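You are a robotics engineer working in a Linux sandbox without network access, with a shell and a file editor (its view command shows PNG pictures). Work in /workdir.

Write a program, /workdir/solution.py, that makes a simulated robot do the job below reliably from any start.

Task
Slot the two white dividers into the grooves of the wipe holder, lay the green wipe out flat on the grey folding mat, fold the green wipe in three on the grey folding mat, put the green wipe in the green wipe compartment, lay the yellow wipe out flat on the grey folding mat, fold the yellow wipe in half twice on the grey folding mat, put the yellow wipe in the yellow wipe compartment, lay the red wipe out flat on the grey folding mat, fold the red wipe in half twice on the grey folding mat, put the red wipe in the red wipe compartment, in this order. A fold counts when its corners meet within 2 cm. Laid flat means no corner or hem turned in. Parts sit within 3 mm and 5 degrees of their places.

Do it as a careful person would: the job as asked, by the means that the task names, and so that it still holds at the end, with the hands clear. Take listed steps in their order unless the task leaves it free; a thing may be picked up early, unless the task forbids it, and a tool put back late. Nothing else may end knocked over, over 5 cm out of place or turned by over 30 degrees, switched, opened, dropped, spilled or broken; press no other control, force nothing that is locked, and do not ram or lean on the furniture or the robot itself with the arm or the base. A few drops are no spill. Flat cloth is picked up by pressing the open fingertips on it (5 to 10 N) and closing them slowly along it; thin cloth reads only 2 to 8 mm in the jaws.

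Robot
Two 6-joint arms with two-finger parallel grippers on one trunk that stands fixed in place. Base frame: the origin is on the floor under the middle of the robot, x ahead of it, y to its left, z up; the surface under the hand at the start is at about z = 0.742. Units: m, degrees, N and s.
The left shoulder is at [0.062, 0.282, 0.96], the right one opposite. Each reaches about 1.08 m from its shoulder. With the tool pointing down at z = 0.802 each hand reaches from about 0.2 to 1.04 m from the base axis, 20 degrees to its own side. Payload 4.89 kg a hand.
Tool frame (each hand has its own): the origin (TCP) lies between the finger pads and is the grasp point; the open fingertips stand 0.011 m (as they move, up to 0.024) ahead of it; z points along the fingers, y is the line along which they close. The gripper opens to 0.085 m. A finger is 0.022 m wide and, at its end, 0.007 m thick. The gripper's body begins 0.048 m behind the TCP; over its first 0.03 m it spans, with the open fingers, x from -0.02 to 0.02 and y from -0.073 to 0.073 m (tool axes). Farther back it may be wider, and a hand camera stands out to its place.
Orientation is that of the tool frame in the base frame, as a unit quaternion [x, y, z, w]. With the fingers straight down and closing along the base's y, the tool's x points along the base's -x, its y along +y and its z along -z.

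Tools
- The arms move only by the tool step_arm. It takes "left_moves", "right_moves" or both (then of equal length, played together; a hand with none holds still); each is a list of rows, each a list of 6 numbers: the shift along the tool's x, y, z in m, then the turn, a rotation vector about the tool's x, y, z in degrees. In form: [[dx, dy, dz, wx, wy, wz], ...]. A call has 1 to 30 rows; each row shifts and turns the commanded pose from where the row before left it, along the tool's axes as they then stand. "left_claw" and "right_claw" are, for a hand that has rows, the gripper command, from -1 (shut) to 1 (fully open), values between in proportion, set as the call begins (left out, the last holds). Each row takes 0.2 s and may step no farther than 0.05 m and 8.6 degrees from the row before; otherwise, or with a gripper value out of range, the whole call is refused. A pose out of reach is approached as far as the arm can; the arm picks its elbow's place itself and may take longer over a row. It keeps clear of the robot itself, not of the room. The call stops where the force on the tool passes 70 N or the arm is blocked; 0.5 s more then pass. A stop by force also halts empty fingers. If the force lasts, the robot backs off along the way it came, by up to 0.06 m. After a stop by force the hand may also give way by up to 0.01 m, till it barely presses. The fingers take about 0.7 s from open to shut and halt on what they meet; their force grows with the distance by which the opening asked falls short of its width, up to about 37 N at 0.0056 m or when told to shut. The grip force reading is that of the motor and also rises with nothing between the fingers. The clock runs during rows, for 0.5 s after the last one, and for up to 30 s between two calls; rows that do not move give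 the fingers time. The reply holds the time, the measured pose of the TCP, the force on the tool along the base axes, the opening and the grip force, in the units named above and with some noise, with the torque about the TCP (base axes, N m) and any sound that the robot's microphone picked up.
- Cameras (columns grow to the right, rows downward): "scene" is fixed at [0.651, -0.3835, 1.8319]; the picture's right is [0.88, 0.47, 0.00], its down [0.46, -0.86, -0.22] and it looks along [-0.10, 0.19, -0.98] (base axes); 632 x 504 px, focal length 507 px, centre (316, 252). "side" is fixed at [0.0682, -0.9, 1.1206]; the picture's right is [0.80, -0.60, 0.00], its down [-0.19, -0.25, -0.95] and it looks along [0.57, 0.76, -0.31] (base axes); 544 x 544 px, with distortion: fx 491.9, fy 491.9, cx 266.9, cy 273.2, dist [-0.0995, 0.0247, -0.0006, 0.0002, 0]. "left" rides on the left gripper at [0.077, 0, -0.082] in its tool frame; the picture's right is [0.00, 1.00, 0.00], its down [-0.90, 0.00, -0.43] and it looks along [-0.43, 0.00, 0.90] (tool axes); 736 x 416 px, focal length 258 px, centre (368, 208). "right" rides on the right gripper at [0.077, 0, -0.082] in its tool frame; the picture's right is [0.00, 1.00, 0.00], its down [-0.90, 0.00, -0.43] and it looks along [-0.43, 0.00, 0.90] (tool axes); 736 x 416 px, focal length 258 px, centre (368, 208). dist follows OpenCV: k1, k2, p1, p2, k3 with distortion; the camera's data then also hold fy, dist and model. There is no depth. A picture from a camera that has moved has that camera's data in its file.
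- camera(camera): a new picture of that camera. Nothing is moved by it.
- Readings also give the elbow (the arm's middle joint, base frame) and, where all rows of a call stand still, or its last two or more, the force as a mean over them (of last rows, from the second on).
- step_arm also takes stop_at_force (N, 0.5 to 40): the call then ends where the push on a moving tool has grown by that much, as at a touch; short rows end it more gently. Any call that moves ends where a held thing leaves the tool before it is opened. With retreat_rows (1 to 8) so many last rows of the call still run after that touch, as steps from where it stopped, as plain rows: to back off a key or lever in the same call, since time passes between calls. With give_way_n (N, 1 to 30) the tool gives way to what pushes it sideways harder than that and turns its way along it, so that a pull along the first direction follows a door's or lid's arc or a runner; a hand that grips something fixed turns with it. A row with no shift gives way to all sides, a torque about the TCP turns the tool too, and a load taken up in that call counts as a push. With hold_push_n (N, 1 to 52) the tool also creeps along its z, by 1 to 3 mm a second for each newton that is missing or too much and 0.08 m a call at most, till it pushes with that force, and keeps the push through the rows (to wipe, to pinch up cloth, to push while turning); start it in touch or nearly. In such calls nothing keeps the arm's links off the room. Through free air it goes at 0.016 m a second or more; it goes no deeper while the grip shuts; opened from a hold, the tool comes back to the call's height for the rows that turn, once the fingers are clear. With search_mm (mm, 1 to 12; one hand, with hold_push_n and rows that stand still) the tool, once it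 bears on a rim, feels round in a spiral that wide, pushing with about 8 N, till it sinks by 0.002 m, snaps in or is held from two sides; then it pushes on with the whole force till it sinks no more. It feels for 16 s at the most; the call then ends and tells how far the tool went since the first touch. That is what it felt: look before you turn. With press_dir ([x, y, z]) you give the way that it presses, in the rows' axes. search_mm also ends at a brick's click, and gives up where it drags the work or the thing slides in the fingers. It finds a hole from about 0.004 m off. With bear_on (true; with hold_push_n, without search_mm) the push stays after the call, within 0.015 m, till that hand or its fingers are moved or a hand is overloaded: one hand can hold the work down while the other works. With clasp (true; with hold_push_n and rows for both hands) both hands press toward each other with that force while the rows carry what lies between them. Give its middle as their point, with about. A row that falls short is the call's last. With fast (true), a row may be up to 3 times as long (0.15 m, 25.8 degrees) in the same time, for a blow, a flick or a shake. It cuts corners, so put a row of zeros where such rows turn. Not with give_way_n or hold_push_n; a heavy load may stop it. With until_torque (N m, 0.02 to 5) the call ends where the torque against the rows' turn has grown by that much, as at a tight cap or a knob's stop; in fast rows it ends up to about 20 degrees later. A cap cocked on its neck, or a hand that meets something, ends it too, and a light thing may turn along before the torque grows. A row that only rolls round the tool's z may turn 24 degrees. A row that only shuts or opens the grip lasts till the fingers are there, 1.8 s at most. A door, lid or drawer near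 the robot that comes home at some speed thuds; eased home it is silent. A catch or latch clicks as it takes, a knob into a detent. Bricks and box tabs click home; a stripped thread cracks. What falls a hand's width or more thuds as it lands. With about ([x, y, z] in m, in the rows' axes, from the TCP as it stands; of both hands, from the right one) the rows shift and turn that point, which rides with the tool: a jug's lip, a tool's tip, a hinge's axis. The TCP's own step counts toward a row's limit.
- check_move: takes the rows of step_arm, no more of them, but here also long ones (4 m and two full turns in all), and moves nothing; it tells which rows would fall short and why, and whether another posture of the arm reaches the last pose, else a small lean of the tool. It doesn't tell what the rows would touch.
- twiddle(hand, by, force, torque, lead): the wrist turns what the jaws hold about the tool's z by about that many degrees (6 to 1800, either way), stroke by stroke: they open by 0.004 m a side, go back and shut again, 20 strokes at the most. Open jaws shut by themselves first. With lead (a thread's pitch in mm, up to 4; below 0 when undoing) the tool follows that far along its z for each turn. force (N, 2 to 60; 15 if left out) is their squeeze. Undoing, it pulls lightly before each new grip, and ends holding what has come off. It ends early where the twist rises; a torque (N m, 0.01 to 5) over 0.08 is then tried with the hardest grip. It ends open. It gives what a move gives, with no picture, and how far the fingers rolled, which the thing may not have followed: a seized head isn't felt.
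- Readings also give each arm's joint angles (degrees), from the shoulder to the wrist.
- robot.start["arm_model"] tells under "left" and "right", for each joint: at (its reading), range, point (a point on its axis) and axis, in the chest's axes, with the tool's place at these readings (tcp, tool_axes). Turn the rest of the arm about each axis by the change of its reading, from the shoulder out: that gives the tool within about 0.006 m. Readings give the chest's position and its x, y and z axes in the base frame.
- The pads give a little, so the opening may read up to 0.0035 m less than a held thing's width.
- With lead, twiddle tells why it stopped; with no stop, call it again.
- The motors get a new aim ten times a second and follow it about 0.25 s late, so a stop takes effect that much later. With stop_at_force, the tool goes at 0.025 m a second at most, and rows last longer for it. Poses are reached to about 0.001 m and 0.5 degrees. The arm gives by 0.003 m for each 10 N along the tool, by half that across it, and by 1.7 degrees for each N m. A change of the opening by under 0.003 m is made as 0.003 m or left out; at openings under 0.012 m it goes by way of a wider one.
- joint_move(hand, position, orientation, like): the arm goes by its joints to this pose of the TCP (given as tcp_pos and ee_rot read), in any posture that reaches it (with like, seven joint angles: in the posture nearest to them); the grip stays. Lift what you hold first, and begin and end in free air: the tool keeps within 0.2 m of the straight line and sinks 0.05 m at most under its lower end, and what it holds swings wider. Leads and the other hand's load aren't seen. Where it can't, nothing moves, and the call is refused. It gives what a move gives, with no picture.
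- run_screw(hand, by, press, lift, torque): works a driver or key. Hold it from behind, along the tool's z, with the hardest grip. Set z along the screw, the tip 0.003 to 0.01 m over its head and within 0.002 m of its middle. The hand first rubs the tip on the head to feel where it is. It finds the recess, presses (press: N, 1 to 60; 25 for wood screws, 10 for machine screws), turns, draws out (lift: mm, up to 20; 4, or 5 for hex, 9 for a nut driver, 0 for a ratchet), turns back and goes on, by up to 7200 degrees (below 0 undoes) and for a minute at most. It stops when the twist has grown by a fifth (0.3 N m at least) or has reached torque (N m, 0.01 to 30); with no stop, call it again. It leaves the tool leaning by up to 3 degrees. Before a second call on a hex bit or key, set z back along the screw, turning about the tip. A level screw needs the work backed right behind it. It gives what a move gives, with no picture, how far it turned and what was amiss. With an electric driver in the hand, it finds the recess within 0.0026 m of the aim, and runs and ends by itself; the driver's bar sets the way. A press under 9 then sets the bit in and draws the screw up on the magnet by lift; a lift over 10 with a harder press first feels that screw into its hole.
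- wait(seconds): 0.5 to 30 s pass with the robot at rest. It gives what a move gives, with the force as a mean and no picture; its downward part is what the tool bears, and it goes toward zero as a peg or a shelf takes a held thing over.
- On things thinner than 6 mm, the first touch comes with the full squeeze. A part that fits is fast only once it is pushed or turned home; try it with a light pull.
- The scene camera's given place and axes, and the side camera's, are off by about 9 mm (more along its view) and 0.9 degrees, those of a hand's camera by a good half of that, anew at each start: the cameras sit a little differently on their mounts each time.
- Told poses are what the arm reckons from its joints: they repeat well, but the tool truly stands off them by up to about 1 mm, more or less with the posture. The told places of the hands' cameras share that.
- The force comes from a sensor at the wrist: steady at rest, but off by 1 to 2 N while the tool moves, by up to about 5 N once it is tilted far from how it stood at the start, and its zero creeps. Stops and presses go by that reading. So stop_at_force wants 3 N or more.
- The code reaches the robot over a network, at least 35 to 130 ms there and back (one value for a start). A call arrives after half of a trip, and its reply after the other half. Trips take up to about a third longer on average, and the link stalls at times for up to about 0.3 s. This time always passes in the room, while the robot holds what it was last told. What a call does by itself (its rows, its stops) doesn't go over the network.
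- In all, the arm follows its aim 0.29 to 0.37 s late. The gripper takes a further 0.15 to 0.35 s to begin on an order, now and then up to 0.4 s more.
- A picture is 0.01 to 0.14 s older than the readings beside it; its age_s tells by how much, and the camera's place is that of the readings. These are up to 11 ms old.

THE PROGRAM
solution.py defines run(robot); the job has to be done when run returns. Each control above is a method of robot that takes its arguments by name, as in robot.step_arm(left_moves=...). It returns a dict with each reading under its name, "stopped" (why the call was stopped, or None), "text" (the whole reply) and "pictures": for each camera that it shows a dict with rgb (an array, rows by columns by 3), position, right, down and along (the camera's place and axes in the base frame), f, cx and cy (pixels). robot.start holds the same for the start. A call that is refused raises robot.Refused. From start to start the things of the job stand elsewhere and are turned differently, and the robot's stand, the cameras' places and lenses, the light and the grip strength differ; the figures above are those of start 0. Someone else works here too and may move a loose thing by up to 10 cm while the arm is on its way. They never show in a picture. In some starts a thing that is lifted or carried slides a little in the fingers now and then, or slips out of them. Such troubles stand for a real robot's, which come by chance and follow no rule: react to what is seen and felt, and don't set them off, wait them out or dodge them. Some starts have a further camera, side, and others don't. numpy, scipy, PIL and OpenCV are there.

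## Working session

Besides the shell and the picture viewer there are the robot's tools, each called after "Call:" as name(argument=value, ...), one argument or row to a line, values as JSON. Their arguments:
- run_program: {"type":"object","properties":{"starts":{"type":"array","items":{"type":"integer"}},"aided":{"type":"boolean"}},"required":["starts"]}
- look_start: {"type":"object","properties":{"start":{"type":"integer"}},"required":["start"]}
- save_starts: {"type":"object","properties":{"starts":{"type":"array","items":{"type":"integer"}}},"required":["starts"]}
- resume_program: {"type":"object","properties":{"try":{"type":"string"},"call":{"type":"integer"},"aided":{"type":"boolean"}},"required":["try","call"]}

Start 0 reads:
t: 0.0
left_tcp_pos: [0.6251, 0.2953, 1.0235]
left_ee_rot: [0.0, 1.0, 0.0, 0.001]
left_force: [0.0, 0.0, 0.0]
left_torque: [0.0, 0.0, 0.0]
left_opening: 0.0853
left_gripper_force: 0.1
left_joint angles: [-1.0, 11.8, 0.0, 94.6, 106.5, 90.0, -1.0]
left_elbow: [0.1469, 0.414, 1.376]
right_tcp_pos: [0.578, -0.2304, 1.0702]
right_ee_rot: [0.0, 1.0, 0.0, 0.001]
right_force: [0.0, 0.0, 0.0]
right_torque: [0.0, 0.0, 0.0]
right_opening: 0.0853
right_gripper_force: 0.0
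right_joint angles: [6.0, 6.6, 0.0, 93.6, 100.4, 90.0, 6.0]
right_elbow: [0.108, -0.408, 1.3821]
chest position: [-0.0002, -0.0002, 0.96]
chest axes: [[1.0, 0.0, 0.0], [0.0, 1.0, 0.0], [0.0, 0.0, 1.0]]
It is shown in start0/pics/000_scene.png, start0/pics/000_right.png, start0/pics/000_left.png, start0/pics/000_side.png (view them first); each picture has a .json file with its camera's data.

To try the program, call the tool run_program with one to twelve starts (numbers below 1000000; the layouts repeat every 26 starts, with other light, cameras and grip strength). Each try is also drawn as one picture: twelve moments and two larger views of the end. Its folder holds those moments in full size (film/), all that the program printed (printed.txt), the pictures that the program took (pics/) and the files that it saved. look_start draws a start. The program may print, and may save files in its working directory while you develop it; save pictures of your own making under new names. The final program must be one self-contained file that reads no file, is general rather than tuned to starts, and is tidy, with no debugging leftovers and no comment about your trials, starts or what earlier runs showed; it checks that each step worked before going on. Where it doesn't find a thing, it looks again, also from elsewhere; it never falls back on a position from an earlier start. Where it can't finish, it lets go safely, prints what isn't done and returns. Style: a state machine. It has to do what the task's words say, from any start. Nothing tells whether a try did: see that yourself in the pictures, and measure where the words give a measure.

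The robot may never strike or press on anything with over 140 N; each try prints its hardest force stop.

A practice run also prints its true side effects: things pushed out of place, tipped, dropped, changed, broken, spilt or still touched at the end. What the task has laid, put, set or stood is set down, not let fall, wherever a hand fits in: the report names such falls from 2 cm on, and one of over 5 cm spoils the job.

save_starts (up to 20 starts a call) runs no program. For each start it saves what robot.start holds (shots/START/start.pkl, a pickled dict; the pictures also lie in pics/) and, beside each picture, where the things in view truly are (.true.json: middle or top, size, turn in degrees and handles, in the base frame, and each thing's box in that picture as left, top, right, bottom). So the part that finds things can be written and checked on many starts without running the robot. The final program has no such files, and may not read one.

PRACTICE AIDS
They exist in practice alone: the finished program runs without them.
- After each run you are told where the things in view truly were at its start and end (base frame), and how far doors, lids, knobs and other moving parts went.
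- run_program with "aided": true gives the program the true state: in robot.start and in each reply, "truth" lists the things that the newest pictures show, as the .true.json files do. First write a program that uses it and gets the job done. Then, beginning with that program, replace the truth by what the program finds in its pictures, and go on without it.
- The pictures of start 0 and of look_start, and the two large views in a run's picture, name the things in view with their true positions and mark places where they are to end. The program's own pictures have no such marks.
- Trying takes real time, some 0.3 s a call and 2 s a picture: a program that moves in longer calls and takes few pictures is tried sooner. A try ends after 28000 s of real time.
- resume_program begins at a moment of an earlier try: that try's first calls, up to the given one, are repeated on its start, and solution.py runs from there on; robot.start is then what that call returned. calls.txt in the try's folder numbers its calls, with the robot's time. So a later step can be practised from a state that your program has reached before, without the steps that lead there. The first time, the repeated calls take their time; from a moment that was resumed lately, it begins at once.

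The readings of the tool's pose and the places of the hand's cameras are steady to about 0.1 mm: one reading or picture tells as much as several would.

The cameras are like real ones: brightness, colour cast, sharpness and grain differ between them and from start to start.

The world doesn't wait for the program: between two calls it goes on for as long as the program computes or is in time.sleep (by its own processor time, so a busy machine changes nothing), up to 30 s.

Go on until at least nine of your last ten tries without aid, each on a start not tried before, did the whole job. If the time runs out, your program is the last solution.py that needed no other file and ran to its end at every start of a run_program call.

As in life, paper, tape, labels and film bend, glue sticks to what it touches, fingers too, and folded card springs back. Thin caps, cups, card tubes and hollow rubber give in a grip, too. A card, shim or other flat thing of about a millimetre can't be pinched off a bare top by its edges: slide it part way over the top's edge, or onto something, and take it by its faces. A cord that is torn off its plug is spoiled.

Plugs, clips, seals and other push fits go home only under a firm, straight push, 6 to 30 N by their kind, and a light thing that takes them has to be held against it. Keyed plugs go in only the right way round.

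```bash
cd /workdir; ls -laR . | head -50; nproc; free -g; python3 -c "import numpy, scipy, cv2, PIL; print(numpy.__version__, scipy.__version__, cv2.__version__, PIL.__version__)"; python3 --version; pip list 2>/dev/null
```

```text
.:
total 16
drwxr-xr-x  4 agent agent 4096 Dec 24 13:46 .
drwxr-xr-x 22 root  root  4096 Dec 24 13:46 ..
drwxr-xr-x  2 agent agent 4096 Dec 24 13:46 pics
drwxr-xr-x  3 agent agent 4096 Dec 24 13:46 start0

./pics:
total 8
drwxr-xr-x 2 agent agent 4096 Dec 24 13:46 .
drwxr-xr-x 4 agent agent 4096 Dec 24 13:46 ..

./start0:
total 12
drwxr-xr-x 3 agent agent 4096 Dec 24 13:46 .
drwxr-xr-x 4 agent agent 4096 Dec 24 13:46 ..
drwxr-xr-x 2 agent agent 4096 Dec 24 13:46 pics

./start0/pics:
total 1820
drwxr-xr-x 2 agent agent   4096 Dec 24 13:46 .
drwxr-xr-x 3 agent agent   4096 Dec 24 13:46 ..
-rw-r--r-- 1 agent agent    196 Jan  1  1970 000_left.json
-rw-r--r-- 1 agent agent 427010 Jan  1  1970 000_left.png
-rw-r--r-- 1 agent agent    194 Jan  1  1970 000_right.json
-rw-r--r-- 1 agent agent 483910 Jan  1  1970 000_right.png
-rw-r--r-- 1 agent agent    197 Jan  1  1970 000_scene.json
-rw-r--r-- 1 agent agent 496279 Jan  1  1970 000_scene.png
-rw-r--r-- 1 agent agent    273 Jan  1  1970 000_side.json
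-rw-r--r-- 1 agent agent 421740 Jan  1  1970 000_side.png
2
               total        used        free      shared  buff/cache   available
Mem:               3           0           3           0           0           3
Swap:              0           0           0
2.3.5 1.16.1 4.12.0 12.3.0
Python 3.13.15
```

View /workdir/start0/pics/000_scene.png

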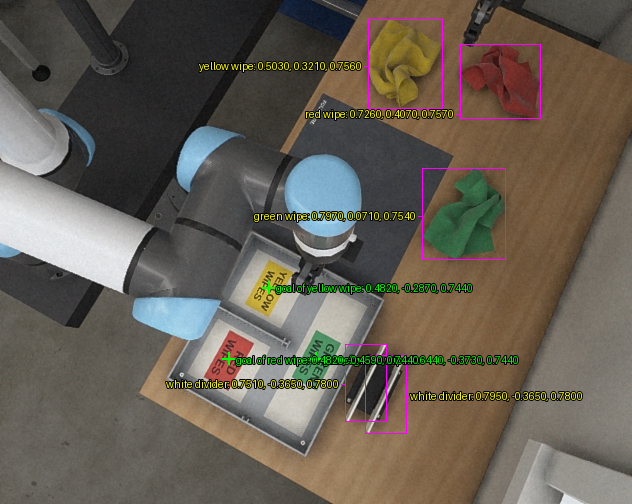

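View /workdir/start0/pics/000_right.png

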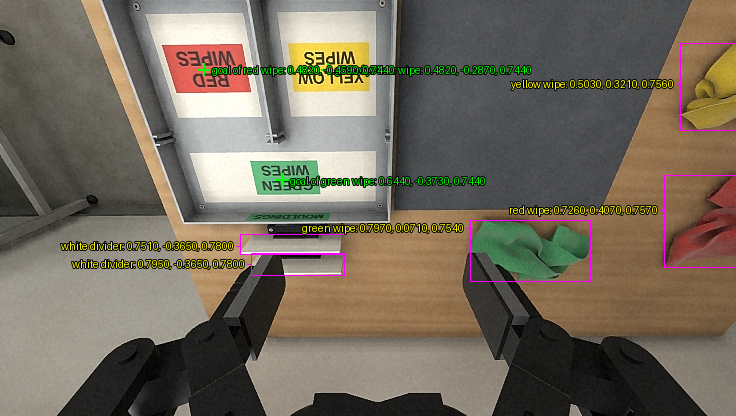

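View /workdir/start0/pics/000_left.png

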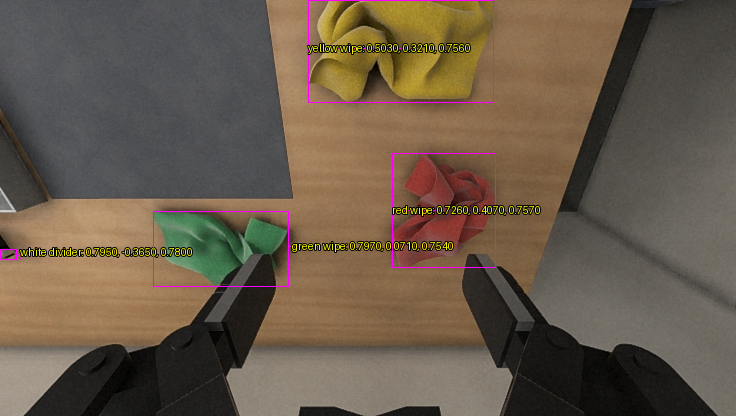

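View /workdir/start0/pics/000_side.png

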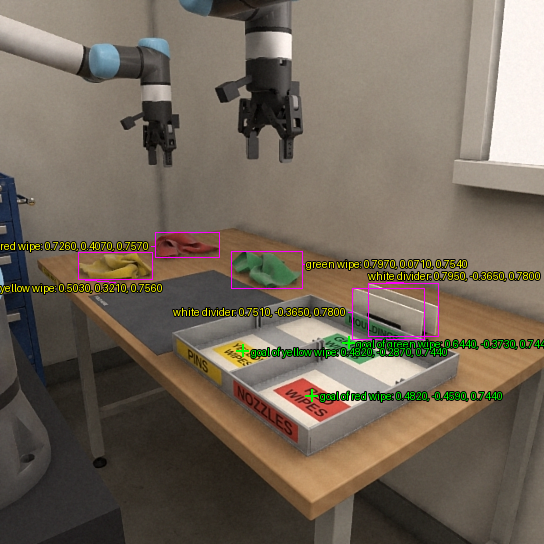

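Call:
save_starts(
  starts=[0,1,2,3,4,5,6,7,8,9,10,11,12],
)

```text
shots/0: start.pkl, pics/000_scene.true.json, pics/000_right.true.json, pics/000_left.true.json, pics/000_side.true.json
shots/1: start.pkl, pics/000_scene.true.json, pics/000_right.true.json, pics/000_left.true.json, pics/000_side.true.json
shots/2: start.pkl, pics/000_scene.true.json, pics/000_right.true.json, pics/000_left.true.json, pics/000_side.true.json
shots/3: start.pkl, pics/000_scene.true.json, pics/000_right.true.json, pics/000_left.true.json, pics/000_side.true.json
shots/4: start.pkl, pics/000_scene.true.json, pics/000_right.true.json, pics/000_left.true.json, pics/000_side.true.json
shots/5: start.pkl, pics/000_scene.true.json, pics/000_right.true.json, pics/000_left.true.json, pics/000_side.true.json
shots/6: start.pkl, pics/000_scene.true.json, pics/000_right.true.json, pics/000_left.true.json, pics/000_side.true.json
shots/7: start.pkl, pics/000_scene.true.json, pics/000_right.true.json, pics/000_left.true.json, pics/000_side.true.json
shots/8: start.pkl, pics/000_scene.true.json, pics/000_right.true.json, pics/000_left.true.json, pics/000_side.true.json
shots/9: start.pkl, pics/000_scene.true.json, pics/000_right.true.json, pics/000_left.true.json, pics/000_side.true.json
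shots/10: start.pkl, pics/000_scene.true.json, pics/000_right.true.json, pics/000_left.true.json, pics/000_side.true.json
shots/11: start.pkl, pics/000_scene.true.json, pics/000_right.true.json, pics/000_left.true.json, pics/000_side.true.json
shots/12: start.pkl, pics/000_scene.true.json, pics/000_right.true.json, pics/000_left.true.json, pics/000_side.true.json
```

```bash
cd /workdir; cat start0/pics/*.json
```

```text
{"position": [0.5477, 0.2958, 1.1051], "right": [0.0018, 1.0, 0.0001], "down": [0.9029, -0.0017, 0.4298], "along": [0.4298, -0.0007, -0.9029], "f": 258.0, "cx": 368.0, "cy": 208.0, "age_s": 0.034}{"position": [0.5003, -0.2314, 1.1514], "right": [0.0012, 1.0, 0.0011], "down": [0.903, -0.0017, 0.4298], "along": [0.4298, 0.0005, -0.903], "f": 258.0, "cx": 368.0, "cy": 208.0, "age_s": 0.048}{"position": [0.651, -0.3835, 1.8319], "right": [0.8823, 0.4706, 0.0], "down": [0.4593, -0.8611, -0.2182], "along": [-0.1027, 0.1925, -0.9759], "f": 507.0, "cx": 316.0, "cy": 252.0, "age_s": 0.025}{"position": [0.0682, -0.9, 1.1206], "right": [0.7978, -0.6029, 0.0], "down": [-0.1875, -0.2481, -0.9504], "along": [0.573, 0.7583, -0.311], "f": 491.9, "cx": 266.9, "cy": 273.2, "fy": 491.9, "dist": [-0.0995, 0.0247, -0.0006, 0.0002, 0], "model": "radial", "age_s": 0.025}
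```

Call:
save_starts(
  starts=[13,14,15,16,17,18,19,20,21,22,23,24,25],
)

```text
shots/13: start.pkl, pics/000_scene.true.json, pics/000_right.true.json, pics/000_left.true.json, pics/000_side.true.json
shots/14: start.pkl, pics/000_scene.true.json, pics/000_right.true.json, pics/000_left.true.json, pics/000_side.true.json
shots/15: start.pkl, pics/000_scene.true.json, pics/000_right.true.json, pics/000_left.true.json, pics/000_side.true.json
shots/16: start.pkl, pics/000_scene.true.json, pics/000_right.true.json, pics/000_left.true.json, pics/000_side.true.json
shots/17: start.pkl, pics/000_scene.true.json, pics/000_right.true.json, pics/000_left.true.json, pics/000_side.true.json
shots/18: start.pkl, pics/000_scene.true.json, pics/000_right.true.json, pics/000_left.true.json, pics/000_side.true.json
shots/19: start.pkl, pics/000_scene.true.json, pics/000_right.true.json, pics/000_left.true.json, pics/000_side.true.json
shots/20: start.pkl, pics/000_scene.true.json, pics/000_right.true.json, pics/000_left.true.json, pics/000_side.true.json
shots/21: start.pkl, pics/000_scene.true.json, pics/000_right.true.json, pics/000_left.true.json, pics/000_side.true.json
shots/22: start.pkl, pics/000_scene.true.json, pics/000_right.true.json, pics/000_left.true.json, pics/000_side.true.json
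shots/23: start.pkl, pics/000_scene.true.json, pics/000_right.true.json, pics/000_left.true.json, pics/000_side.true.json
shots/24: start.pkl, pics/000_scene.true.json, pics/000_right.true.json, pics/000_left.true.json, pics/000_side.true.json
shots/25: start.pkl, pics/000_scene.true.json, pics/000_right.true.json, pics/000_left.true.json, pics/000_side.true.json
```

```bash
cd /workdir; ls -R shots/0; cat shots/0/pics/000_scene.true.json; echo; python3 -c "
import pickle
s=pickle.load(open('shots/0/start.pkl','rb'))
for k,v in s.items():
    if k=='pictures':
        for c,p in v.items(): print(c,{a:(b if a!='rgb' else b.shape) for a,b in p.items()})
    else: print(k,repr(v))
"
```

```text
shots/0:
pics
start.pkl

shots/0/pics:
000_left.json
000_left.png
000_left.true.json
000_right.json
000_right.png
000_right.true.json
000_scene.json
000_scene.png
000_scene.true.json
000_side.json
000_side.png
000_side.true.json
{"time_s": 0.0, "things": [{"name": "white divider", "centre": [0.751, -0.365, 0.78], "size": [0.164, 0.004, 0.056], "yaw": -90.0, "tilt": 0, "foot_top_z": [0.752, 0.808], "box": [345, 344, 386, 421]}, {"name": "white divider", "centre": [0.795, -0.365, 0.78], "size": [0.164, 0.004, 0.056], "yaw": -90.0, "tilt": 0, "foot_top_z": [0.752, 0.808], "box": [365, 355, 406, 433]}, {"name": "green wipe", "centre": [0.797, 0.071, 0.754], "corners": [[0.725, -0.031, 0.75], [0.813, -0.041, 0.753], [0.857, 0.116, 0.751], [0.758, 0.168, 0.753]], "top_z": 0.793, "own_corners": [[0.825, 0.111, 0.741], [0.758, 0.168, 0.753], [0.774, -0.025, 0.741], [0.88, 0.017, 0.743]], "lies_open": 0.29, "box": [422, 168, 505, 259]}, {"name": "grey folding mat", "top": [0.538, -0.005, 0.741], "size": [0.37, 0.34], "yaw": -90.0}, {"name": "green wipe compartment", "top": [0.644, -0.373, 0.744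], "size": [0.34, 0.128], "yaw": -90.0}, {"name": "yellow wipe", "centre": [0.503, 0.321, 0.756], "corners": [[0.423, 0.423, 0.753], [0.456, 0.262, 0.745], [0.549, 0.222, 0.754], [0.563, 0.42, 0.754]], "top_z": 0.801, "own_corners": [[0.481, 0.269, 0.741], [0.549, 0.222, 0.754], [0.501, 0.393, 0.744], [0.45, 0.409, 0.741]], "lies_open": 0.35, "box": [368, 19, 442, 108]}, {"name": "yellow wipe compartment", "top": [0.482, -0.287, 0.744], "size": [0.168, 0.168], "yaw": -90.0}, {"name": "red wipe", "centre": [0.726, 0.407, 0.757], "corners": [[0.671, 0.46, 0.766], [0.633, 0.367, 0.76], [0.833, 0.349, 0.744], [0.765, 0.482, 0.743]], "top_z": 0.799, "own_corners": [[0.687, 0.435, 0.741], [0.633, 0.367, 0.76], [0.809, 0.396, 0.741], [0.765, 0.482, 0.743]], "lies_open": 0.26, "box": [460, 44, 540, 118]}, {"name": "red wipe compartment", "top": [0.482, -0.459, 0.744], "size": [0.168, 0.168], "yaw": -90.0}]}
stopped None
text 't: 0.0\nleft_tcp_pos: [0.6251, 0.2953, 1.0235]\nleft_ee_rot: [0.0, 1.0, 0.0, 0.001]\nleft_force: [0.0, 0.0, 0.0]\nleft_torque: [0.0, 0.0, 0.0]\nleft_opening: 0.0853\nleft_gripper_force: 0.1\nleft_joint angles: [-1.0, 11.8, 0.0, 94.6, 106.5, 90.0, -1.0]\nleft_elbow: [0.1469, 0.414, 1.376]\nright_tcp_pos: [0.578, -0.2304, 1.0702]\nright_ee_rot: [0.0, 1.0, 0.0, 0.001]\nright_force: [0.0, 0.0, 0.0]\nright_torque: [0.0, 0.0, 0.0]\nright_opening: 0.0853\nright_gripper_force: 0.0\nright_joint angles: [6.0, 6.6, 0.0, 93.6, 100.4, 90.0, 6.0]\nright_elbow: [0.108, -0.408, 1.3821]\nchest position: [-0.0002, -0.0002, 0.96]\nchest axes: [[1.0, 0.0, 0.0], [0.0, 1.0, 0.0], [0.0, 0.0, 1.0]]'
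t 0.0
left_tcp_pos [0.6251, 0.2953, 1.0235]
left_ee_rot [0.0, 1.0, 0.0, 0.001]
left_force [0.0, 0.0, 0.0]
left_torque [0.0, 0.0, 0.0]
left_opening 0.0853
left_gripper_force 0.1
left_joint angles [-1.0, 11.8, 0.0, 94.6, 106.5, 90.0, -1.0]
left_elbow [0.1469, 0.414, 1.376]
right_tcp_pos [0.578, -0.2304, 1.0702]
right_ee_rot [0.0, 1.0, 0.0, 0.001]
right_force [0.0, 0.0, 0.0]
right_torque [0.0, 0.0, 0.0]
right_opening 0.0853
right_gripper_force 0.0
right_joint angles [6.0, 6.6, 0.0, 93.6, 100.4, 90.0, 6.0]
right_elbow [0.108, -0.408, 1.3821]
chest position [-0.0002, -0.0002, 0.96]
chest axes [[1.0, 0.0, 0.0], [0.0, 1.0, 0.0], [0.0, 0.0, 1.0]]
scene {'position': array([ 0.651 , -0.3835,  1.8319]), 'right': array([0.8823, 0.4706, 0.    ]), 'down': array([ 0.4593, -0.8611, -0.2182]), 'along': array([-0.1027,  0.1925, -0.9759]), 'f': 507.0, 'cx': 316.0, 'cy': 252.0, 'age_s': 0.025, 'rgb': (504, 632, 3)}
right {'position': array([ 0.5003, -0.2314,  1.1514]), 'right': array([0.0012, 1.    , 0.0011]), 'down': array([ 0.903 , -0.0017,  0.4298]), 'along': array([ 4.298e-01,  5.000e-04, -9.030e-01]), 'f': 258.0, 'cx': 368.0, 'cy': 208.0, 'age_s': 0.048, 'rgb': (416, 736, 3)}
left {'position': array([0.5477, 0.2958, 1.1051]), 'right': array([1.8e-03, 1.0e+00, 1.0e-04]), 'down': array([ 0.9029, -0.0017,  0.4298]), 'along': array([ 4.298e-01, -7.000e-04, -9.029e-01]), 'f': 258.0, 'cx': 368.0, 'cy': 208.0, 'age_s': 0.034, 'rgb': (416, 736, 3)}
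side {'position': array([ 0.0682, -0.9   ,  1.1206]), 'right': array([ 0.7978, -0.6029,  0.    ]), 'down': array([-0.1875, -0.2481, -0.9504]), 'along': array([ 0.573 ,  0.7583, -0.311 ]), 'f': 491.9, 'cx': 266.9, 'cy': 273.2, 'fy': 491.9, 'dist': array([-0.0995,  0.0247, -0.0006,  0.0002,  0.    ]), 'model': 'radial', 'age_s': 0.025, 'rgb': (544, 544, 3)}
arm_model {'left': {'at': [-0.97, 11.76, 0.0, 94.64, 106.46, 89.98, -0.99], 'range': [[-170.0, 170.0], [-95.0, 112.0], [0.0, 0.0], [2.0, 164.0], [-66.0, 273.0], [-170.0, 170.0], [-175.0, 175.0]], 'point': [[0.06, 0.42, 0.0], [0.0623, 0.282, 0.0], [0.0623, 0.282, 0.0], [0.1467, 0.4145, 0.4161], [0.5227, 0.4208, 0.3054], [0.5249, 0.2939, 0.3054], [0.625, 0.2955, 0.2055]], 'axis': [[0.0, 0.0, -1.0], [-0.017, 0.9999, 0.0], [0.0, 0.0, 0.0], [-0.017, 0.9999, 0.0], [0.017, -0.9999, 0.0], [0.9999, 0.017, 0.001], [-0.001, 0.0004, 1.0]], 'slides': [False, False, False, False, False, False, False], 'tcp': [0.6251, 0.2955, 0.0635], 'tool_axes': [[-1.0, 0.0003, -0.001], [0.0003, 1.0, -0.0004], [0.001, -0.0004, -1.0]]}, 'right': {'at': [6.02, 6.65, 0.0, 93.65, 100.35, 89.96, 6.0], 'range': [[-170.0, 170.0], [-95.0, 112.0], [0.0, 0.0], [2.0, 164.0], [-66.0, 273.0], [-170.0, 170.0], [-175.0, 175.0]], 'point': [[0.06, -0.42, 0.0], [0.0455, -0.2828, 0.0], [0.0455, -0.2828, 0.0], [0.1082, -0.4079, 0.4221], [0.4918, -0.3675, 0.3521], [0.4784, -0.2412, 0.3521], [0.578, -0.2306, 0.2522]], 'axis': [[0.0, 0.0, 1.0], [-0.1048, 0.9945, 0.0], [0.0, 0.0, 0.0], [-0.1048, 0.9945, 0.0], [0.1048, -0.9945, 0.0], [-0.9945, -0.1048, -0.001], [0.001, 0.0007, -1.0]], 'slides': [False, False, False, False, False, False, False], 'tcp': [0.5781, -0.2305, 0.1102], 'tool_axes': [[-1.0, -0.0003, -0.001], [-0.0003, 1.0, 0.0007], [0.001, 0.0007, -1.0]]}}
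```

```bash
cd /workdir; mkdir -p tmp; cat > tmp/mont.py <<'E'
import pickle,numpy as np,cv2,json
from PIL import Image
for g in range(0,26,9):
    ims=[]
    for i in range(g,min(g+9,26)):
        s=pickle.load(open(f'shots/{i}/start.pkl','rb'))
        im=s['scene']['rgb'].copy()
        im=cv2.resize(im,(632,504))
        cv2.putText(im,str(i),(10,30),0,1,(255,255,0),2)
        ims.append(im)
    while len(ims)<9: ims.append(ims[0]*0)
    Image.fromarray(np.vstack([np.hstack(ims[k:k+3]) for k in (0,3,6)])).save(f'tmp/m{g}.png')
for i in range(26):
    s=pickle.load(open(f'shots/{i}/start.pkl','rb'))
    T={}
    for c in ('scene','left','right','side'):
        try: t=json.load(open(f'shots/{i}/pics/000_{c}.true.json'))
        except: continue
        for th in t['things']:
            T[th['name']+str(th.get('centre',''))]=th
    print('==',i,'side' in s, s['scene']['position'],s['scene']['f'],s['scene']['rgb'].shape,s['left']['f'],s['left']['rgb'].shape,s['left_tcp_pos'],s['right_tcp_pos'],s['chest position'], 'dist' in s['scene'],'dist' in s['left'])
    for k,th in T.items():
        print('   ',th['name'],th.get('centre',th.get('top')),th.get('size',''),th.get('yaw',''),th.get('lies_open',''))
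E
python3 tmp/mont.py
```

```text
Traceback (most recent call last):
  File "/workdir/tmp/mont.py", line 7, in <module>
    im=s['scene']['rgb'].copy()
       ~^^^^^^^^^
KeyError: 'scene'
```

```bash
cd /workdir; sed -i "s/s\['scene'\]/s['pictures']['scene']/g; s/s\['left'\]/s['pictures']['left']/g; s/'side' in s,/'side' in s['pictures'],/" tmp/mont.py; python3 tmp/mont.py
```

```text
== 0 True [ 0.651  -0.3835  1.8319] 507.0 (504, 632, 3) 258.0 (416, 736, 3) [0.6251, 0.2953, 1.0235] [0.578, -0.2304, 1.0702] [-0.0002, -0.0002, 0.96] False False
    white divider [0.751, -0.365, 0.78] [0.164, 0.004, 0.056] -90.0 
    white divider [0.795, -0.365, 0.78] [0.164, 0.004, 0.056] -90.0 
    green wipe [0.797, 0.071, 0.754]   0.29
    grey folding mat [0.538, -0.005, 0.741] [0.37, 0.34] -90.0 
    green wipe compartment [0.644, -0.373, 0.744] [0.34, 0.128] -90.0 
    yellow wipe [0.503, 0.321, 0.756]   0.35
    yellow wipe compartment [0.482, -0.287, 0.744] [0.168, 0.168] -90.0 
    red wipe [0.726, 0.407, 0.757]   0.26
    red wipe compartment [0.482, -0.459, 0.744] [0.168, 0.168] -90.0 
== 1 True [0.6727 0.0256 1.8411] 422.9 (504, 632, 3) 258.0 (416, 736, 3) [0.5034, 0.2467, 1.0772] [0.6067, -0.3002, 1.0337] [0.0, 0.0002, 0.9598] False False
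    white divider [0.751, -0.365, 0.78] [0.164, 0.004, 0.056] -90.0 
    white divider [0.795, -0.365, 0.78] [0.164, 0.004, 0.056] -90.0 
    green wipe [0.838, 0.109, 0.756]   0.26
    grey folding mat [0.538, -0.005, 0.741] [0.37, 0.34] -90.0 
    green wipe compartment [0.644, -0.373, 0.744] [0.34, 0.128] -90.0 
    yellow wipe [0.483, 0.298, 0.756]   0.3
    yellow wipe compartment [0.482, -0.287, 0.744] [0.168, 0.168] -90.0 
    red wipe [0.72, 0.34, 0.755]   0.33
    red wipe compartment [0.482, -0.459, 0.744] [0.168, 0.168] -90.0 
== 2 True [0.6529 0.0247 1.8517] 431.0 (504, 632, 3) 258.0 (416, 736, 3) [0.5476, 0.118, 1.0205] [0.6555, -0.4237, 1.0826] [-0.0, 0.0001, 0.9601] False False
    white divider [0.751, -0.465, 0.78] [0.164, 0.004, 0.056] -90.0 
    white divider [0.795, -0.465, 0.78] [0.164, 0.004, 0.056] -90.0 
    green wipe [0.819, -0.05, 0.757]   0.36
    grey folding mat [0.538, -0.105, 0.741] [0.37, 0.34] -90.0 
    green wipe compartment [0.644, -0.473, 0.744] [0.34, 0.128] -90.0 
    yellow wipe [0.497, 0.294, 0.757]   0.3
    yellow wipe compartment [0.482, -0.387, 0.744] [0.168, 0.168] -90.0 
    red wipe [0.749, 0.25, 0.756]   0.35
    red wipe compartment [0.482, -0.559, 0.744] [0.168, 0.168] -90.0 
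== 3 True [0.9062 0.1066 1.8153] 476.0 (504, 632, 3) 258.0 (416, 736, 3) [0.5059, 0.2412, 1.0837] [0.642, -0.2057, 1.0537] [-0.0001, 0.0002, 0.9599] False False
    white divider [0.851, -0.365, 0.78] [0.164, 0.004, 0.056] -90.0 
    white divider [0.895, -0.365, 0.78] [0.164, 0.004, 0.056] -90.0 
    green wipe [0.965, 0.05, 0.755]   0.3
    grey folding mat [0.638, -0.005, 0.741] [0.37, 0.34] -90.0 
    green wipe compartment [0.744, -0.373, 0.744] [0.34, 0.128] -90.0 
    yellow wipe [0.571, 0.346, 0.757]   0.34
    yellow wipe compartment [0.582, -0.287, 0.744] [0.168, 0.168] -90.0 
    red wipe [0.848, 0.358, 0.757]   0.29
    red wipe compartment [0.582, -0.459, 0.744] [0.168, 0.168] -90.0 
== 4 True [0.6816 0.1397 1.8635] 457.5 (504, 632, 3) 258.0 (416, 736, 3) [0.5296, 0.1835, 1.0735] [0.3996, -0.6126, 1.0035] [-0.0001, -0.0, 0.9599] False False
    white divider [0.851, -0.365, 0.78] [0.164, 0.004, 0.056] -90.0 
    white divider [0.895, -0.365, 0.78] [0.164, 0.004, 0.056] -90.0 
    green wipe [0.926, 0.122, 0.756]   0.28
    grey folding mat [0.638, -0.005, 0.741] [0.37, 0.34] -90.0 
    green wipe compartment [0.744, -0.373, 0.744] [0.34, 0.128] -90.0 
    yellow wipe [0.618, 0.359, 0.757]   0.35
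    yellow wipe compartment [0.582, -0.287, 0.744] [0.168, 0.168] -90.0 
    red wipe [0.82, 0.34, 0.755]   0.33
    red wipe compartment [0.582, -0.459, 0.744] [0.168, 0.168] -90.0 
== 5 True [ 0.601  -0.3735  1.8922] 522.9 (504, 632, 3) 258.0 (416, 736, 3) [0.6475, 0.2454, 1.0377] [0.3883, -0.6143, 1.0484] [0.0001, 0.0, 0.9601] False False
    white divider [0.801, -0.365, 0.78] [0.164, 0.004, 0.056] -90.0 
    white divider [0.845, -0.365, 0.78] [0.164, 0.004, 0.056] -90.0 
    green wipe [0.883, 0.09, 0.757]   0.28
    grey folding mat [0.588, -0.005, 0.741] [0.37, 0.34] -90.0 
    green wipe compartment [0.694, -0.373, 0.744] [0.34, 0.128] -90.0 
    yellow wipe [0.545, 0.321, 0.755]   0.26
    yellow wipe compartment [0.532, -0.287, 0.744] [0.168, 0.168] -90.0 
    red wipe [0.814, 0.385, 0.754]   0.33
    red wipe compartment [0.532, -0.459, 0.744] [0.168, 0.168] -90.0 
== 6 True [ 0.5984 -0.4619  1.8529] 467.1 (504, 632, 3) 258.0 (416, 736, 3) [0.5973, 0.1942, 1.0007] [0.3749, -0.6637, 1.0903] [0.0001, 0.0001, 0.96] False False
    white divider [0.751, -0.465, 0.78] [0.164, 0.004, 0.056] -90.0 
    white divider [0.795, -0.465, 0.78] [0.164, 0.004, 0.056] -90.0 
    green wipe [0.838, 0.014, 0.756]   0.32
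    grey folding mat [0.538, -0.105, 0.741] [0.37, 0.34] -90.0 
    green wipe compartment [0.644, -0.473, 0.744] [0.34, 0.128] -90.0 
    yellow wipe [0.466, 0.312, 0.755]   0.39
    yellow wipe compartment [0.482, -0.387, 0.744] [0.168, 0.168] -90.0 
    red wipe [0.72, 0.24, 0.755]   0.33
    red wipe compartment [0.482, -0.559, 0.744] [0.168, 0.168] -90.0 
== 7 True [ 0.7971 -0.2017  1.8674] 572.6 (504, 632, 3) 258.0 (416, 736, 3) [0.6766, 0.2657, 1.068] [0.5567, -0.2582, 1.0958] [-0.0, 0.0, 0.96] False False
    white divider [0.851, -0.415, 0.78] [0.164, 0.004, 0.056] -90.0 
    white divider [0.895, -0.415, 0.78] [0.164, 0.004, 0.056] -90.0 
    green wipe [0.907, 0.023, 0.755]   0.3
    grey folding mat [0.638, -0.055, 0.741] [0.37, 0.34] -90.0 
    green wipe compartment [0.744, -0.423, 0.744] [0.34, 0.128] -90.0 
    yellow wipe [0.571, 0.302, 0.757]   0.32
    yellow wipe compartment [0.582, -0.337, 0.744] [0.168, 0.168] -90.0 
    red wipe [0.816, 0.343, 0.756]   0.37
    red wipe compartment [0.582, -0.509, 0.744] [0.168, 0.168] -90.0 
== 8 True [0.2302 0.089  1.8569] 520.6 (504, 632, 3) 258.0 (416, 736, 3) [0.6871, 0.3862, 1.0717] [0.6562, -0.2059, 1.0721] [0.0001, -0.0001, 0.96] False False
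    white divider [0.701, -0.315, 0.78] [0.164, 0.004, 0.056] -90.0 
    white divider [0.745, -0.315, 0.78] [0.164, 0.004, 0.056] -90.0 
    green wipe [0.755, 0.122, 0.756]   0.33
    grey folding mat [0.488, 0.045, 0.741] [0.37, 0.34] -90.0 
    green wipe compartment [0.594, -0.323, 0.744] [0.34, 0.128] -90.0 
    yellow wipe [0.431, 0.362, 0.756]   0.34
    yellow wipe compartment [0.432, -0.237, 0.744] [0.168, 0.168] -90.0 
    red wipe [0.689, 0.459, 0.755]   0.36
    red wipe compartment [0.432, -0.409, 0.744] [0.168, 0.168] -90.0 
== 9 True [ 0.9185 -0.0133  1.8321] 568.4 (504, 632, 3) 258.0 (416, 736, 3) [0.6312, 0.3303, 1.0613] [0.5878, -0.1832, 1.1001] [-0.0001, -0.0, 0.9598] False False
    white divider [0.851, -0.315, 0.78] [0.164, 0.004, 0.056] -90.0 
    white divider [0.895, -0.315, 0.78] [0.164, 0.004, 0.056] -90.0 
    green wipe [0.945, 0.1, 0.756]   0.31
    grey folding mat [0.638, 0.045, 0.741] [0.37, 0.34] -90.0 
    green wipe compartment [0.744, -0.323, 0.744] [0.34, 0.128] -90.0 
    yellow wipe [0.548, 0.394, 0.756]   0.36
    yellow wipe compartment [0.582, -0.237, 0.744] [0.168, 0.168] -90.0 
    red wipe [0.806, 0.421, 0.756]   0.35
    red wipe compartment [0.582, -0.409, 0.744] [0.168, 0.168] -90.0 
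== 10 True [0.4703 0.0655 1.8525] 470.1 (504, 632, 3) 258.0 (416, 736, 3) [0.4996, 0.254, 1.0535] [0.5987, -0.2553, 1.0577] [-0.0001, -0.0002, 0.9599] False False
    white divider [0.701, -0.315, 0.78] [0.164, 0.004, 0.056] -90.0 
    white divider [0.745, -0.315, 0.78] [0.164, 0.004, 0.056] -90.0 
    green wipe [0.745, 0.155, 0.755]   0.31
    grey folding mat [0.488, 0.045, 0.741] [0.37, 0.34] -90.0 
    green wipe compartment [0.594, -0.323, 0.744] [0.34, 0.128] -90.0 
    yellow wipe [0.446, 0.356, 0.756]   0.33
    yellow wipe compartment [0.432, -0.237, 0.744] [0.168, 0.168] -90.0 
    red wipe [0.67, 0.39, 0.755]   0.33
    red wipe compartment [0.432, -0.409, 0.744] [0.168, 0.168] -90.0 
== 11 True [ 0.8975 -0.192   1.842 ] 548.7 (504, 632, 3) 258.0 (416, 736, 3) [0.6399, 0.2842, 1.0764] [0.5682, -0.2398, 1.0969] [0.0, 0.0, 0.96] False False
    white divider [0.851, -0.365, 0.78] [0.164, 0.004, 0.056] -90.0 
    white divider [0.895, -0.365, 0.78] [0.164, 0.004, 0.056] -90.0 
    green wipe [0.932, 0.068, 0.755]   0.31
    grey folding mat [0.638, -0.005, 0.741] [0.37, 0.34] -90.0 
    green wipe compartment [0.744, -0.373, 0.744] [0.34, 0.128] -90.0 
    yellow wipe [0.579, 0.386, 0.755]   0.3
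    yellow wipe compartment [0.582, -0.287, 0.744] [0.168, 0.168] -90.0 
    red wipe [0.831, 0.383, 0.755]   0.35
    red wipe compartment [0.582, -0.459, 0.744] [0.168, 0.168] -90.0 
== 12 True [ 0.4156 -0.4672  1.8414] 497.6 (504, 632, 3) 258.0 (416, 736, 3) [0.5528, 0.0931, 1.0934] [0.382, -0.6604, 0.9915] [-0.0001, -0.0, 0.96] False False
    white divider [0.801, -0.465, 0.78] [0.164, 0.004, 0.056] -90.0 
    white divider [0.845, -0.465, 0.78] [0.164, 0.004, 0.056] -90.0 
    green wipe [0.867, -0.039, 0.754]   0.39
    grey folding mat [0.588, -0.105, 0.741] [0.37, 0.34] -90.0 
    green wipe compartment [0.694, -0.473, 0.744] [0.34, 0.128] -90.0 
    yellow wipe [0.526, 0.202, 0.757]   0.36
    yellow wipe compartment [0.532, -0.387, 0.744] [0.168, 0.168] -90.0 
    red wipe [0.819, 0.264, 0.756]   0.27
    red wipe compartment [0.532, -0.559, 0.744] [0.168, 0.168] -90.0 
== 13 True [0.6378 0.2395 1.825 ] 462.3 (504, 632, 3) 258.0 (416, 736, 3) [0.6413, 0.3437, 1.0158] [0.65, -0.3137, 1.0958] [-0.0001, 0.0001, 0.9601] False False
    white divider [0.851, -0.365, 0.78] [0.164, 0.004, 0.056] -90.0 
    white divider [0.895, -0.365, 0.78] [0.164, 0.004, 0.056] -90.0 
    green wipe [0.964, 0.059, 0.756]   0.3
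    grey folding mat [0.638, -0.005, 0.741] [0.37, 0.34] -90.0 
    green wipe compartment [0.744, -0.373, 0.744] [0.34, 0.128] -90.0 
    yellow wipe [0.556, 0.337, 0.755]   0.3
    yellow wipe compartment [0.582, -0.287, 0.744] [0.168, 0.168] -90.0 
    red wipe [0.824, 0.386, 0.755]   0.37
    red wipe compartment [0.582, -0.459, 0.744] [0.168, 0.168] -90.0 
== 14 True [ 0.828  -0.0515  1.8467] 493.6 (504, 632, 3) 258.0 (416, 736, 3) [0.5507, 0.1055, 1.0864] [0.7051, -0.3672, 1.0494] [0.0001, 0.0001, 0.9601] False False
    white divider [0.901, -0.465, 0.78] [0.164, 0.004, 0.056] -90.0 
    white divider [0.945, -0.465, 0.78] [0.164, 0.004, 0.056] -90.0 
    green wipe [0.985, -0.047, 0.755]   0.32
    grey folding mat [0.688, -0.105, 0.741] [0.37, 0.34] -90.0 
    green wipe compartment [0.794, -0.473, 0.744] [0.34, 0.128] -90.0 
    yellow wipe [0.605, 0.198, 0.759]   0.27
    yellow wipe compartment [0.632, -0.387, 0.744] [0.168, 0.168] -90.0 
    red wipe [0.891, 0.246, 0.757]   0.34
    red wipe compartment [0.632, -0.559, 0.744] [0.168, 0.168] -90.0 
== 15 True [ 0.7821 -0.362   1.8574] 472.2 (504, 632, 3) 258.0 (416, 736, 3) [0.5428, 0.1402, 0.9918] [0.6814, -0.328, 1.0678] [0.0001, -0.0001, 0.96] False False
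    white divider [0.801, -0.465, 0.78] [0.164, 0.004, 0.056] -90.0 
    white divider [0.845, -0.465, 0.78] [0.164, 0.004, 0.056] -90.0 
    green wipe [0.879, -0.055, 0.755]   0.35
    grey folding mat [0.588, -0.105, 0.741] [0.37, 0.34] -90.0 
    green wipe compartment [0.694, -0.473, 0.744] [0.34, 0.128] -90.0 
    yellow wipe [0.502, 0.266, 0.754]   0.31
    yellow wipe compartment [0.532, -0.387, 0.744] [0.168, 0.168] -90.0 
    red wipe [0.824, 0.271, 0.757]   0.28
    red wipe compartment [0.532, -0.559, 0.744] [0.168, 0.168] -90.0 
== 16 True [ 0.6752 -0.3816  2.2065] 653.5 (504, 632, 3) 258.0 (416, 736, 3) [0.5837, 0.1367, 1.0862] [0.5624, -0.2885, 1.0901] [0.0, -0.0002, 0.9599] False False
    white divider [0.751, -0.415, 0.78] [0.164, 0.004, 0.056] -90.0 
    white divider [0.795, -0.415, 0.78] [0.164, 0.004, 0.056] -90.0 
    green wipe [0.833, 0.011, 0.755]   0.28
    grey folding mat [0.538, -0.055, 0.741] [0.37, 0.34] -90.0 
    green wipe compartment [0.644, -0.423, 0.744] [0.34, 0.128] -90.0 
    yellow wipe [0.468, 0.311, 0.755]   0.32
    yellow wipe compartment [0.482, -0.337, 0.744] [0.168, 0.168] -90.0 
    red wipe [0.738, 0.342, 0.755]   0.3
    red wipe compartment [0.482, -0.509, 0.744] [0.168, 0.168] -90.0 
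== 17 True [0.6675 0.1063 1.8415] 414.7 (504, 632, 3) 258.0 (416, 736, 3) [0.5372, 0.1603, 1.0515] [0.5652, -0.3312, 1.0563] [-0.0001, -0.0001, 0.9599] False False
    white divider [0.751, -0.415, 0.78] [0.164, 0.004, 0.056] -90.0 
    white divider [0.795, -0.415, 0.78] [0.164, 0.004, 0.056] -90.0 
    green wipe [0.835, -0.01, 0.754]   0.41
    grey folding mat [0.538, -0.055, 0.741] [0.37, 0.34] -90.0 
    green wipe compartment [0.644, -0.423, 0.744] [0.34, 0.128] -90.0 
    yellow wipe [0.473, 0.319, 0.755]   0.34
    yellow wipe compartment [0.482, -0.337, 0.744] [0.168, 0.168] -90.0 
    red wipe [0.729, 0.33, 0.754]   0.31
    red wipe compartment [0.482, -0.509, 0.744] [0.168, 0.168] -90.0 
== 18 True [ 0.612  -0.2413  1.8549] 498.1 (504, 632, 3) 258.0 (416, 736, 3) [0.6308, 0.0975, 1.009] [0.6419, -0.4856, 1.0795] [-0.0001, -0.0003, 0.9601] False False
    white divider [0.751, -0.465, 0.78] [0.164, 0.004, 0.056] -90.0 
    white divider [0.795, -0.465, 0.78] [0.164, 0.004, 0.056] -90.0 
    green wipe [0.809, 0.014, 0.756]   0.27
    grey folding mat [0.538, -0.105, 0.741] [0.37, 0.34] -90.0 
    green wipe compartment [0.644, -0.473, 0.744] [0.34, 0.128] -90.0 
    yellow wipe [0.487, 0.198, 0.756]   0.35
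    yellow wipe compartment [0.482, -0.387, 0.744] [0.168, 0.168] -90.0 
    red wipe [0.72, 0.24, 0.755]   0.33
    red wipe compartment [0.482, -0.559, 0.744] [0.168, 0.168] -90.0 
== 19 True [ 0.7698 -0.4609  1.8383] 525.8 (504, 632, 3) 258.0 (416, 736, 3) [0.6349, 0.2322, 1.0592] [0.6263, -0.3157, 1.0749] [0.0, 0.0001, 0.96] False False
    white divider [0.851, -0.465, 0.78] [0.164, 0.004, 0.056] -90.0 
    white divider [0.895, -0.465, 0.78] [0.164, 0.004, 0.056] -90.0 
    green wipe [0.969, -0.031, 0.754]   0.34
    grey folding mat [0.638, -0.105, 0.741] [0.37, 0.34] -90.0 
    green wipe compartment [0.744, -0.473, 0.744] [0.34, 0.128] -90.0 
    yellow wipe [0.587, 0.192, 0.756]   0.34
    yellow wipe compartment [0.582, -0.387, 0.744] [0.168, 0.168] -90.0 
    red wipe [0.883, 0.249, 0.755]   0.37
    red wipe compartment [0.582, -0.559, 0.744] [0.168, 0.168] -90.0 
== 20 True [ 0.6868 -0.3157  1.8766] 473.4 (504, 632, 3) 258.0 (416, 736, 3) [0.6469, 0.2162, 1.0663] [0.6396, -0.2535, 1.0961] [-0.0, -0.0, 0.9599] False False
    white divider [0.851, -0.415, 0.78] [0.164, 0.004, 0.056] -90.0 
    white divider [0.895, -0.415, 0.78] [0.164, 0.004, 0.056] -90.0 
    green wipe [0.915, -0.017, 0.754]   0.39
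    grey folding mat [0.638, -0.055, 0.741] [0.37, 0.34] -90.0 
    green wipe compartment [0.744, -0.423, 0.744] [0.34, 0.128] -90.0 
    yellow wipe [0.544, 0.304, 0.754]   0.38
    yellow wipe compartment [0.582, -0.337, 0.744] [0.168, 0.168] -90.0 
    red wipe [0.85, 0.342, 0.756]   0.38
    red wipe compartment [0.582, -0.509, 0.744] [0.168, 0.168] -90.0 
== 21 True [0.6562 0.1094 1.8803] 431.9 (504, 632, 3) 258.0 (416, 736, 3) [0.507, 0.2393, 1.0626] [0.7071, -0.3548, 1.0113] [0.0, 0.0002, 0.9601] False False
    white divider [0.851, -0.365, 0.78] [0.164, 0.004, 0.056] -90.0 
    white divider [0.895, -0.365, 0.78] [0.164, 0.004, 0.056] -90.0 
    green wipe [0.923, 0.057, 0.754]   0.3
    grey folding mat [0.638, -0.005, 0.741] [0.37, 0.34] -90.0 
    green wipe compartment [0.744, -0.373, 0.744] [0.34, 0.128] -90.0 
    yellow wipe [0.555, 0.335, 0.756]   0.32
    yellow wipe compartment [0.582, -0.287, 0.744] [0.168, 0.168] -90.0 
    red wipe [0.871, 0.384, 0.755]   0.37
    red wipe compartment [0.582, -0.459, 0.744] [0.168, 0.168] -90.0 
== 22 True [ 0.2961 -0.0486  2.236 ] 692.4 (504, 632, 3) 258.0 (416, 736, 3) [0.5828, 0.2991, 1.0283] [0.5934, -0.1886, 1.0888] [0.0, 0.0002, 0.96] False False
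    white divider [0.701, -0.365, 0.78] [0.164, 0.004, 0.056] -90.0 
    white divider [0.745, -0.365, 0.78] [0.164, 0.004, 0.056] -90.0 
    green wipe [0.773, 0.044, 0.754]   0.34
    grey folding mat [0.488, -0.005, 0.741] [0.37, 0.34] -90.0 
    green wipe compartment [0.594, -0.373, 0.744] [0.34, 0.128] -90.0 
    yellow wipe [0.43, 0.308, 0.756]   0.28
    yellow wipe compartment [0.432, -0.287, 0.744] [0.168, 0.168] -90.0 
    red wipe [0.723, 0.383, 0.755]   0.35
    red wipe compartment [0.432, -0.459, 0.744] [0.168, 0.168] -90.0 
== 23 True [ 0.3402 -0.1003  1.8457] 509.4 (504, 632, 3) 258.0 (416, 736, 3) [0.6434, 0.2328, 1.0899] [0.5935, -0.417, 1.0503] [-0.0, -0.0001, 0.96] False False
    white divider [0.751, -0.465, 0.78] [0.164, 0.004, 0.056] -90.0 
    white divider [0.795, -0.465, 0.78] [0.164, 0.004, 0.056] -90.0 
    green wipe [0.848, 0.019, 0.757]   0.25
    grey folding mat [0.538, -0.105, 0.741] [0.37, 0.34] -90.0 
    green wipe compartment [0.644, -0.473, 0.744] [0.34, 0.128] -90.0 
    yellow wipe [0.479, 0.278, 0.757]   0.33
    yellow wipe compartment [0.482, -0.387, 0.744] [0.168, 0.168] -90.0 
    red wipe [0.72, 0.24, 0.755]   0.33
    red wipe compartment [0.482, -0.559, 0.744] [0.168, 0.168] -90.0 
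== 24 True [7.4320e-01 1.1000e-03 1.8327e+00] 438.2 (504, 632, 3) 258.0 (416, 736, 3) [0.5443, 0.1347, 1.0824] [0.6806, -0.3855, 0.9919] [-0.0001, 0.0003, 0.96] False False
    white divider [0.801, -0.465, 0.78] [0.164, 0.004, 0.056] -90.0 
    white divider [0.845, -0.465, 0.78] [0.164, 0.004, 0.056] -90.0 
    green wipe [0.909, 0.005, 0.755]   0.29
    grey folding mat [0.588, -0.105, 0.741] [0.37, 0.34] -90.0 
    green wipe compartment [0.694, -0.473, 0.744] [0.34, 0.128] -90.0 
    yellow wipe [0.526, 0.265, 0.755]   0.38
    yellow wipe compartment [0.532, -0.387, 0.744] [0.168, 0.168] -90.0 
    red wipe [0.77, 0.24, 0.755]   0.33
    red wipe compartment [0.532, -0.559, 0.744] [0.168, 0.168] -90.0 
== 25 True [ 0.5515 -0.2971  1.9076] 436.0 (504, 632, 3) 258.0 (416, 736, 3) [0.5433, 0.1377, 1.0965] [0.3713, -0.6381, 1.0741] [-0.0, 0.0001, 0.9599] False False
    white divider [0.801, -0.415, 0.78] [0.164, 0.004, 0.056] -90.0 
    white divider [0.845, -0.415, 0.78] [0.164, 0.004, 0.056] -90.0 
    green wipe [0.884, -0.012, 0.754]   0.34
    grey folding mat [0.588, -0.055, 0.741] [0.37, 0.34] -90.0 
    green wipe compartment [0.694, -0.423, 0.744] [0.34, 0.128] -90.0 
    yellow wipe [0.515, 0.273, 0.758]   0.26
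    yellow wipe compartment [0.532, -0.337, 0.744] [0.168, 0.168] -90.0 
    red wipe [0.769, 0.358, 0.755]   0.34
    red wipe compartment [0.532, -0.509, 0.744] [0.168, 0.168] -90.0 
```

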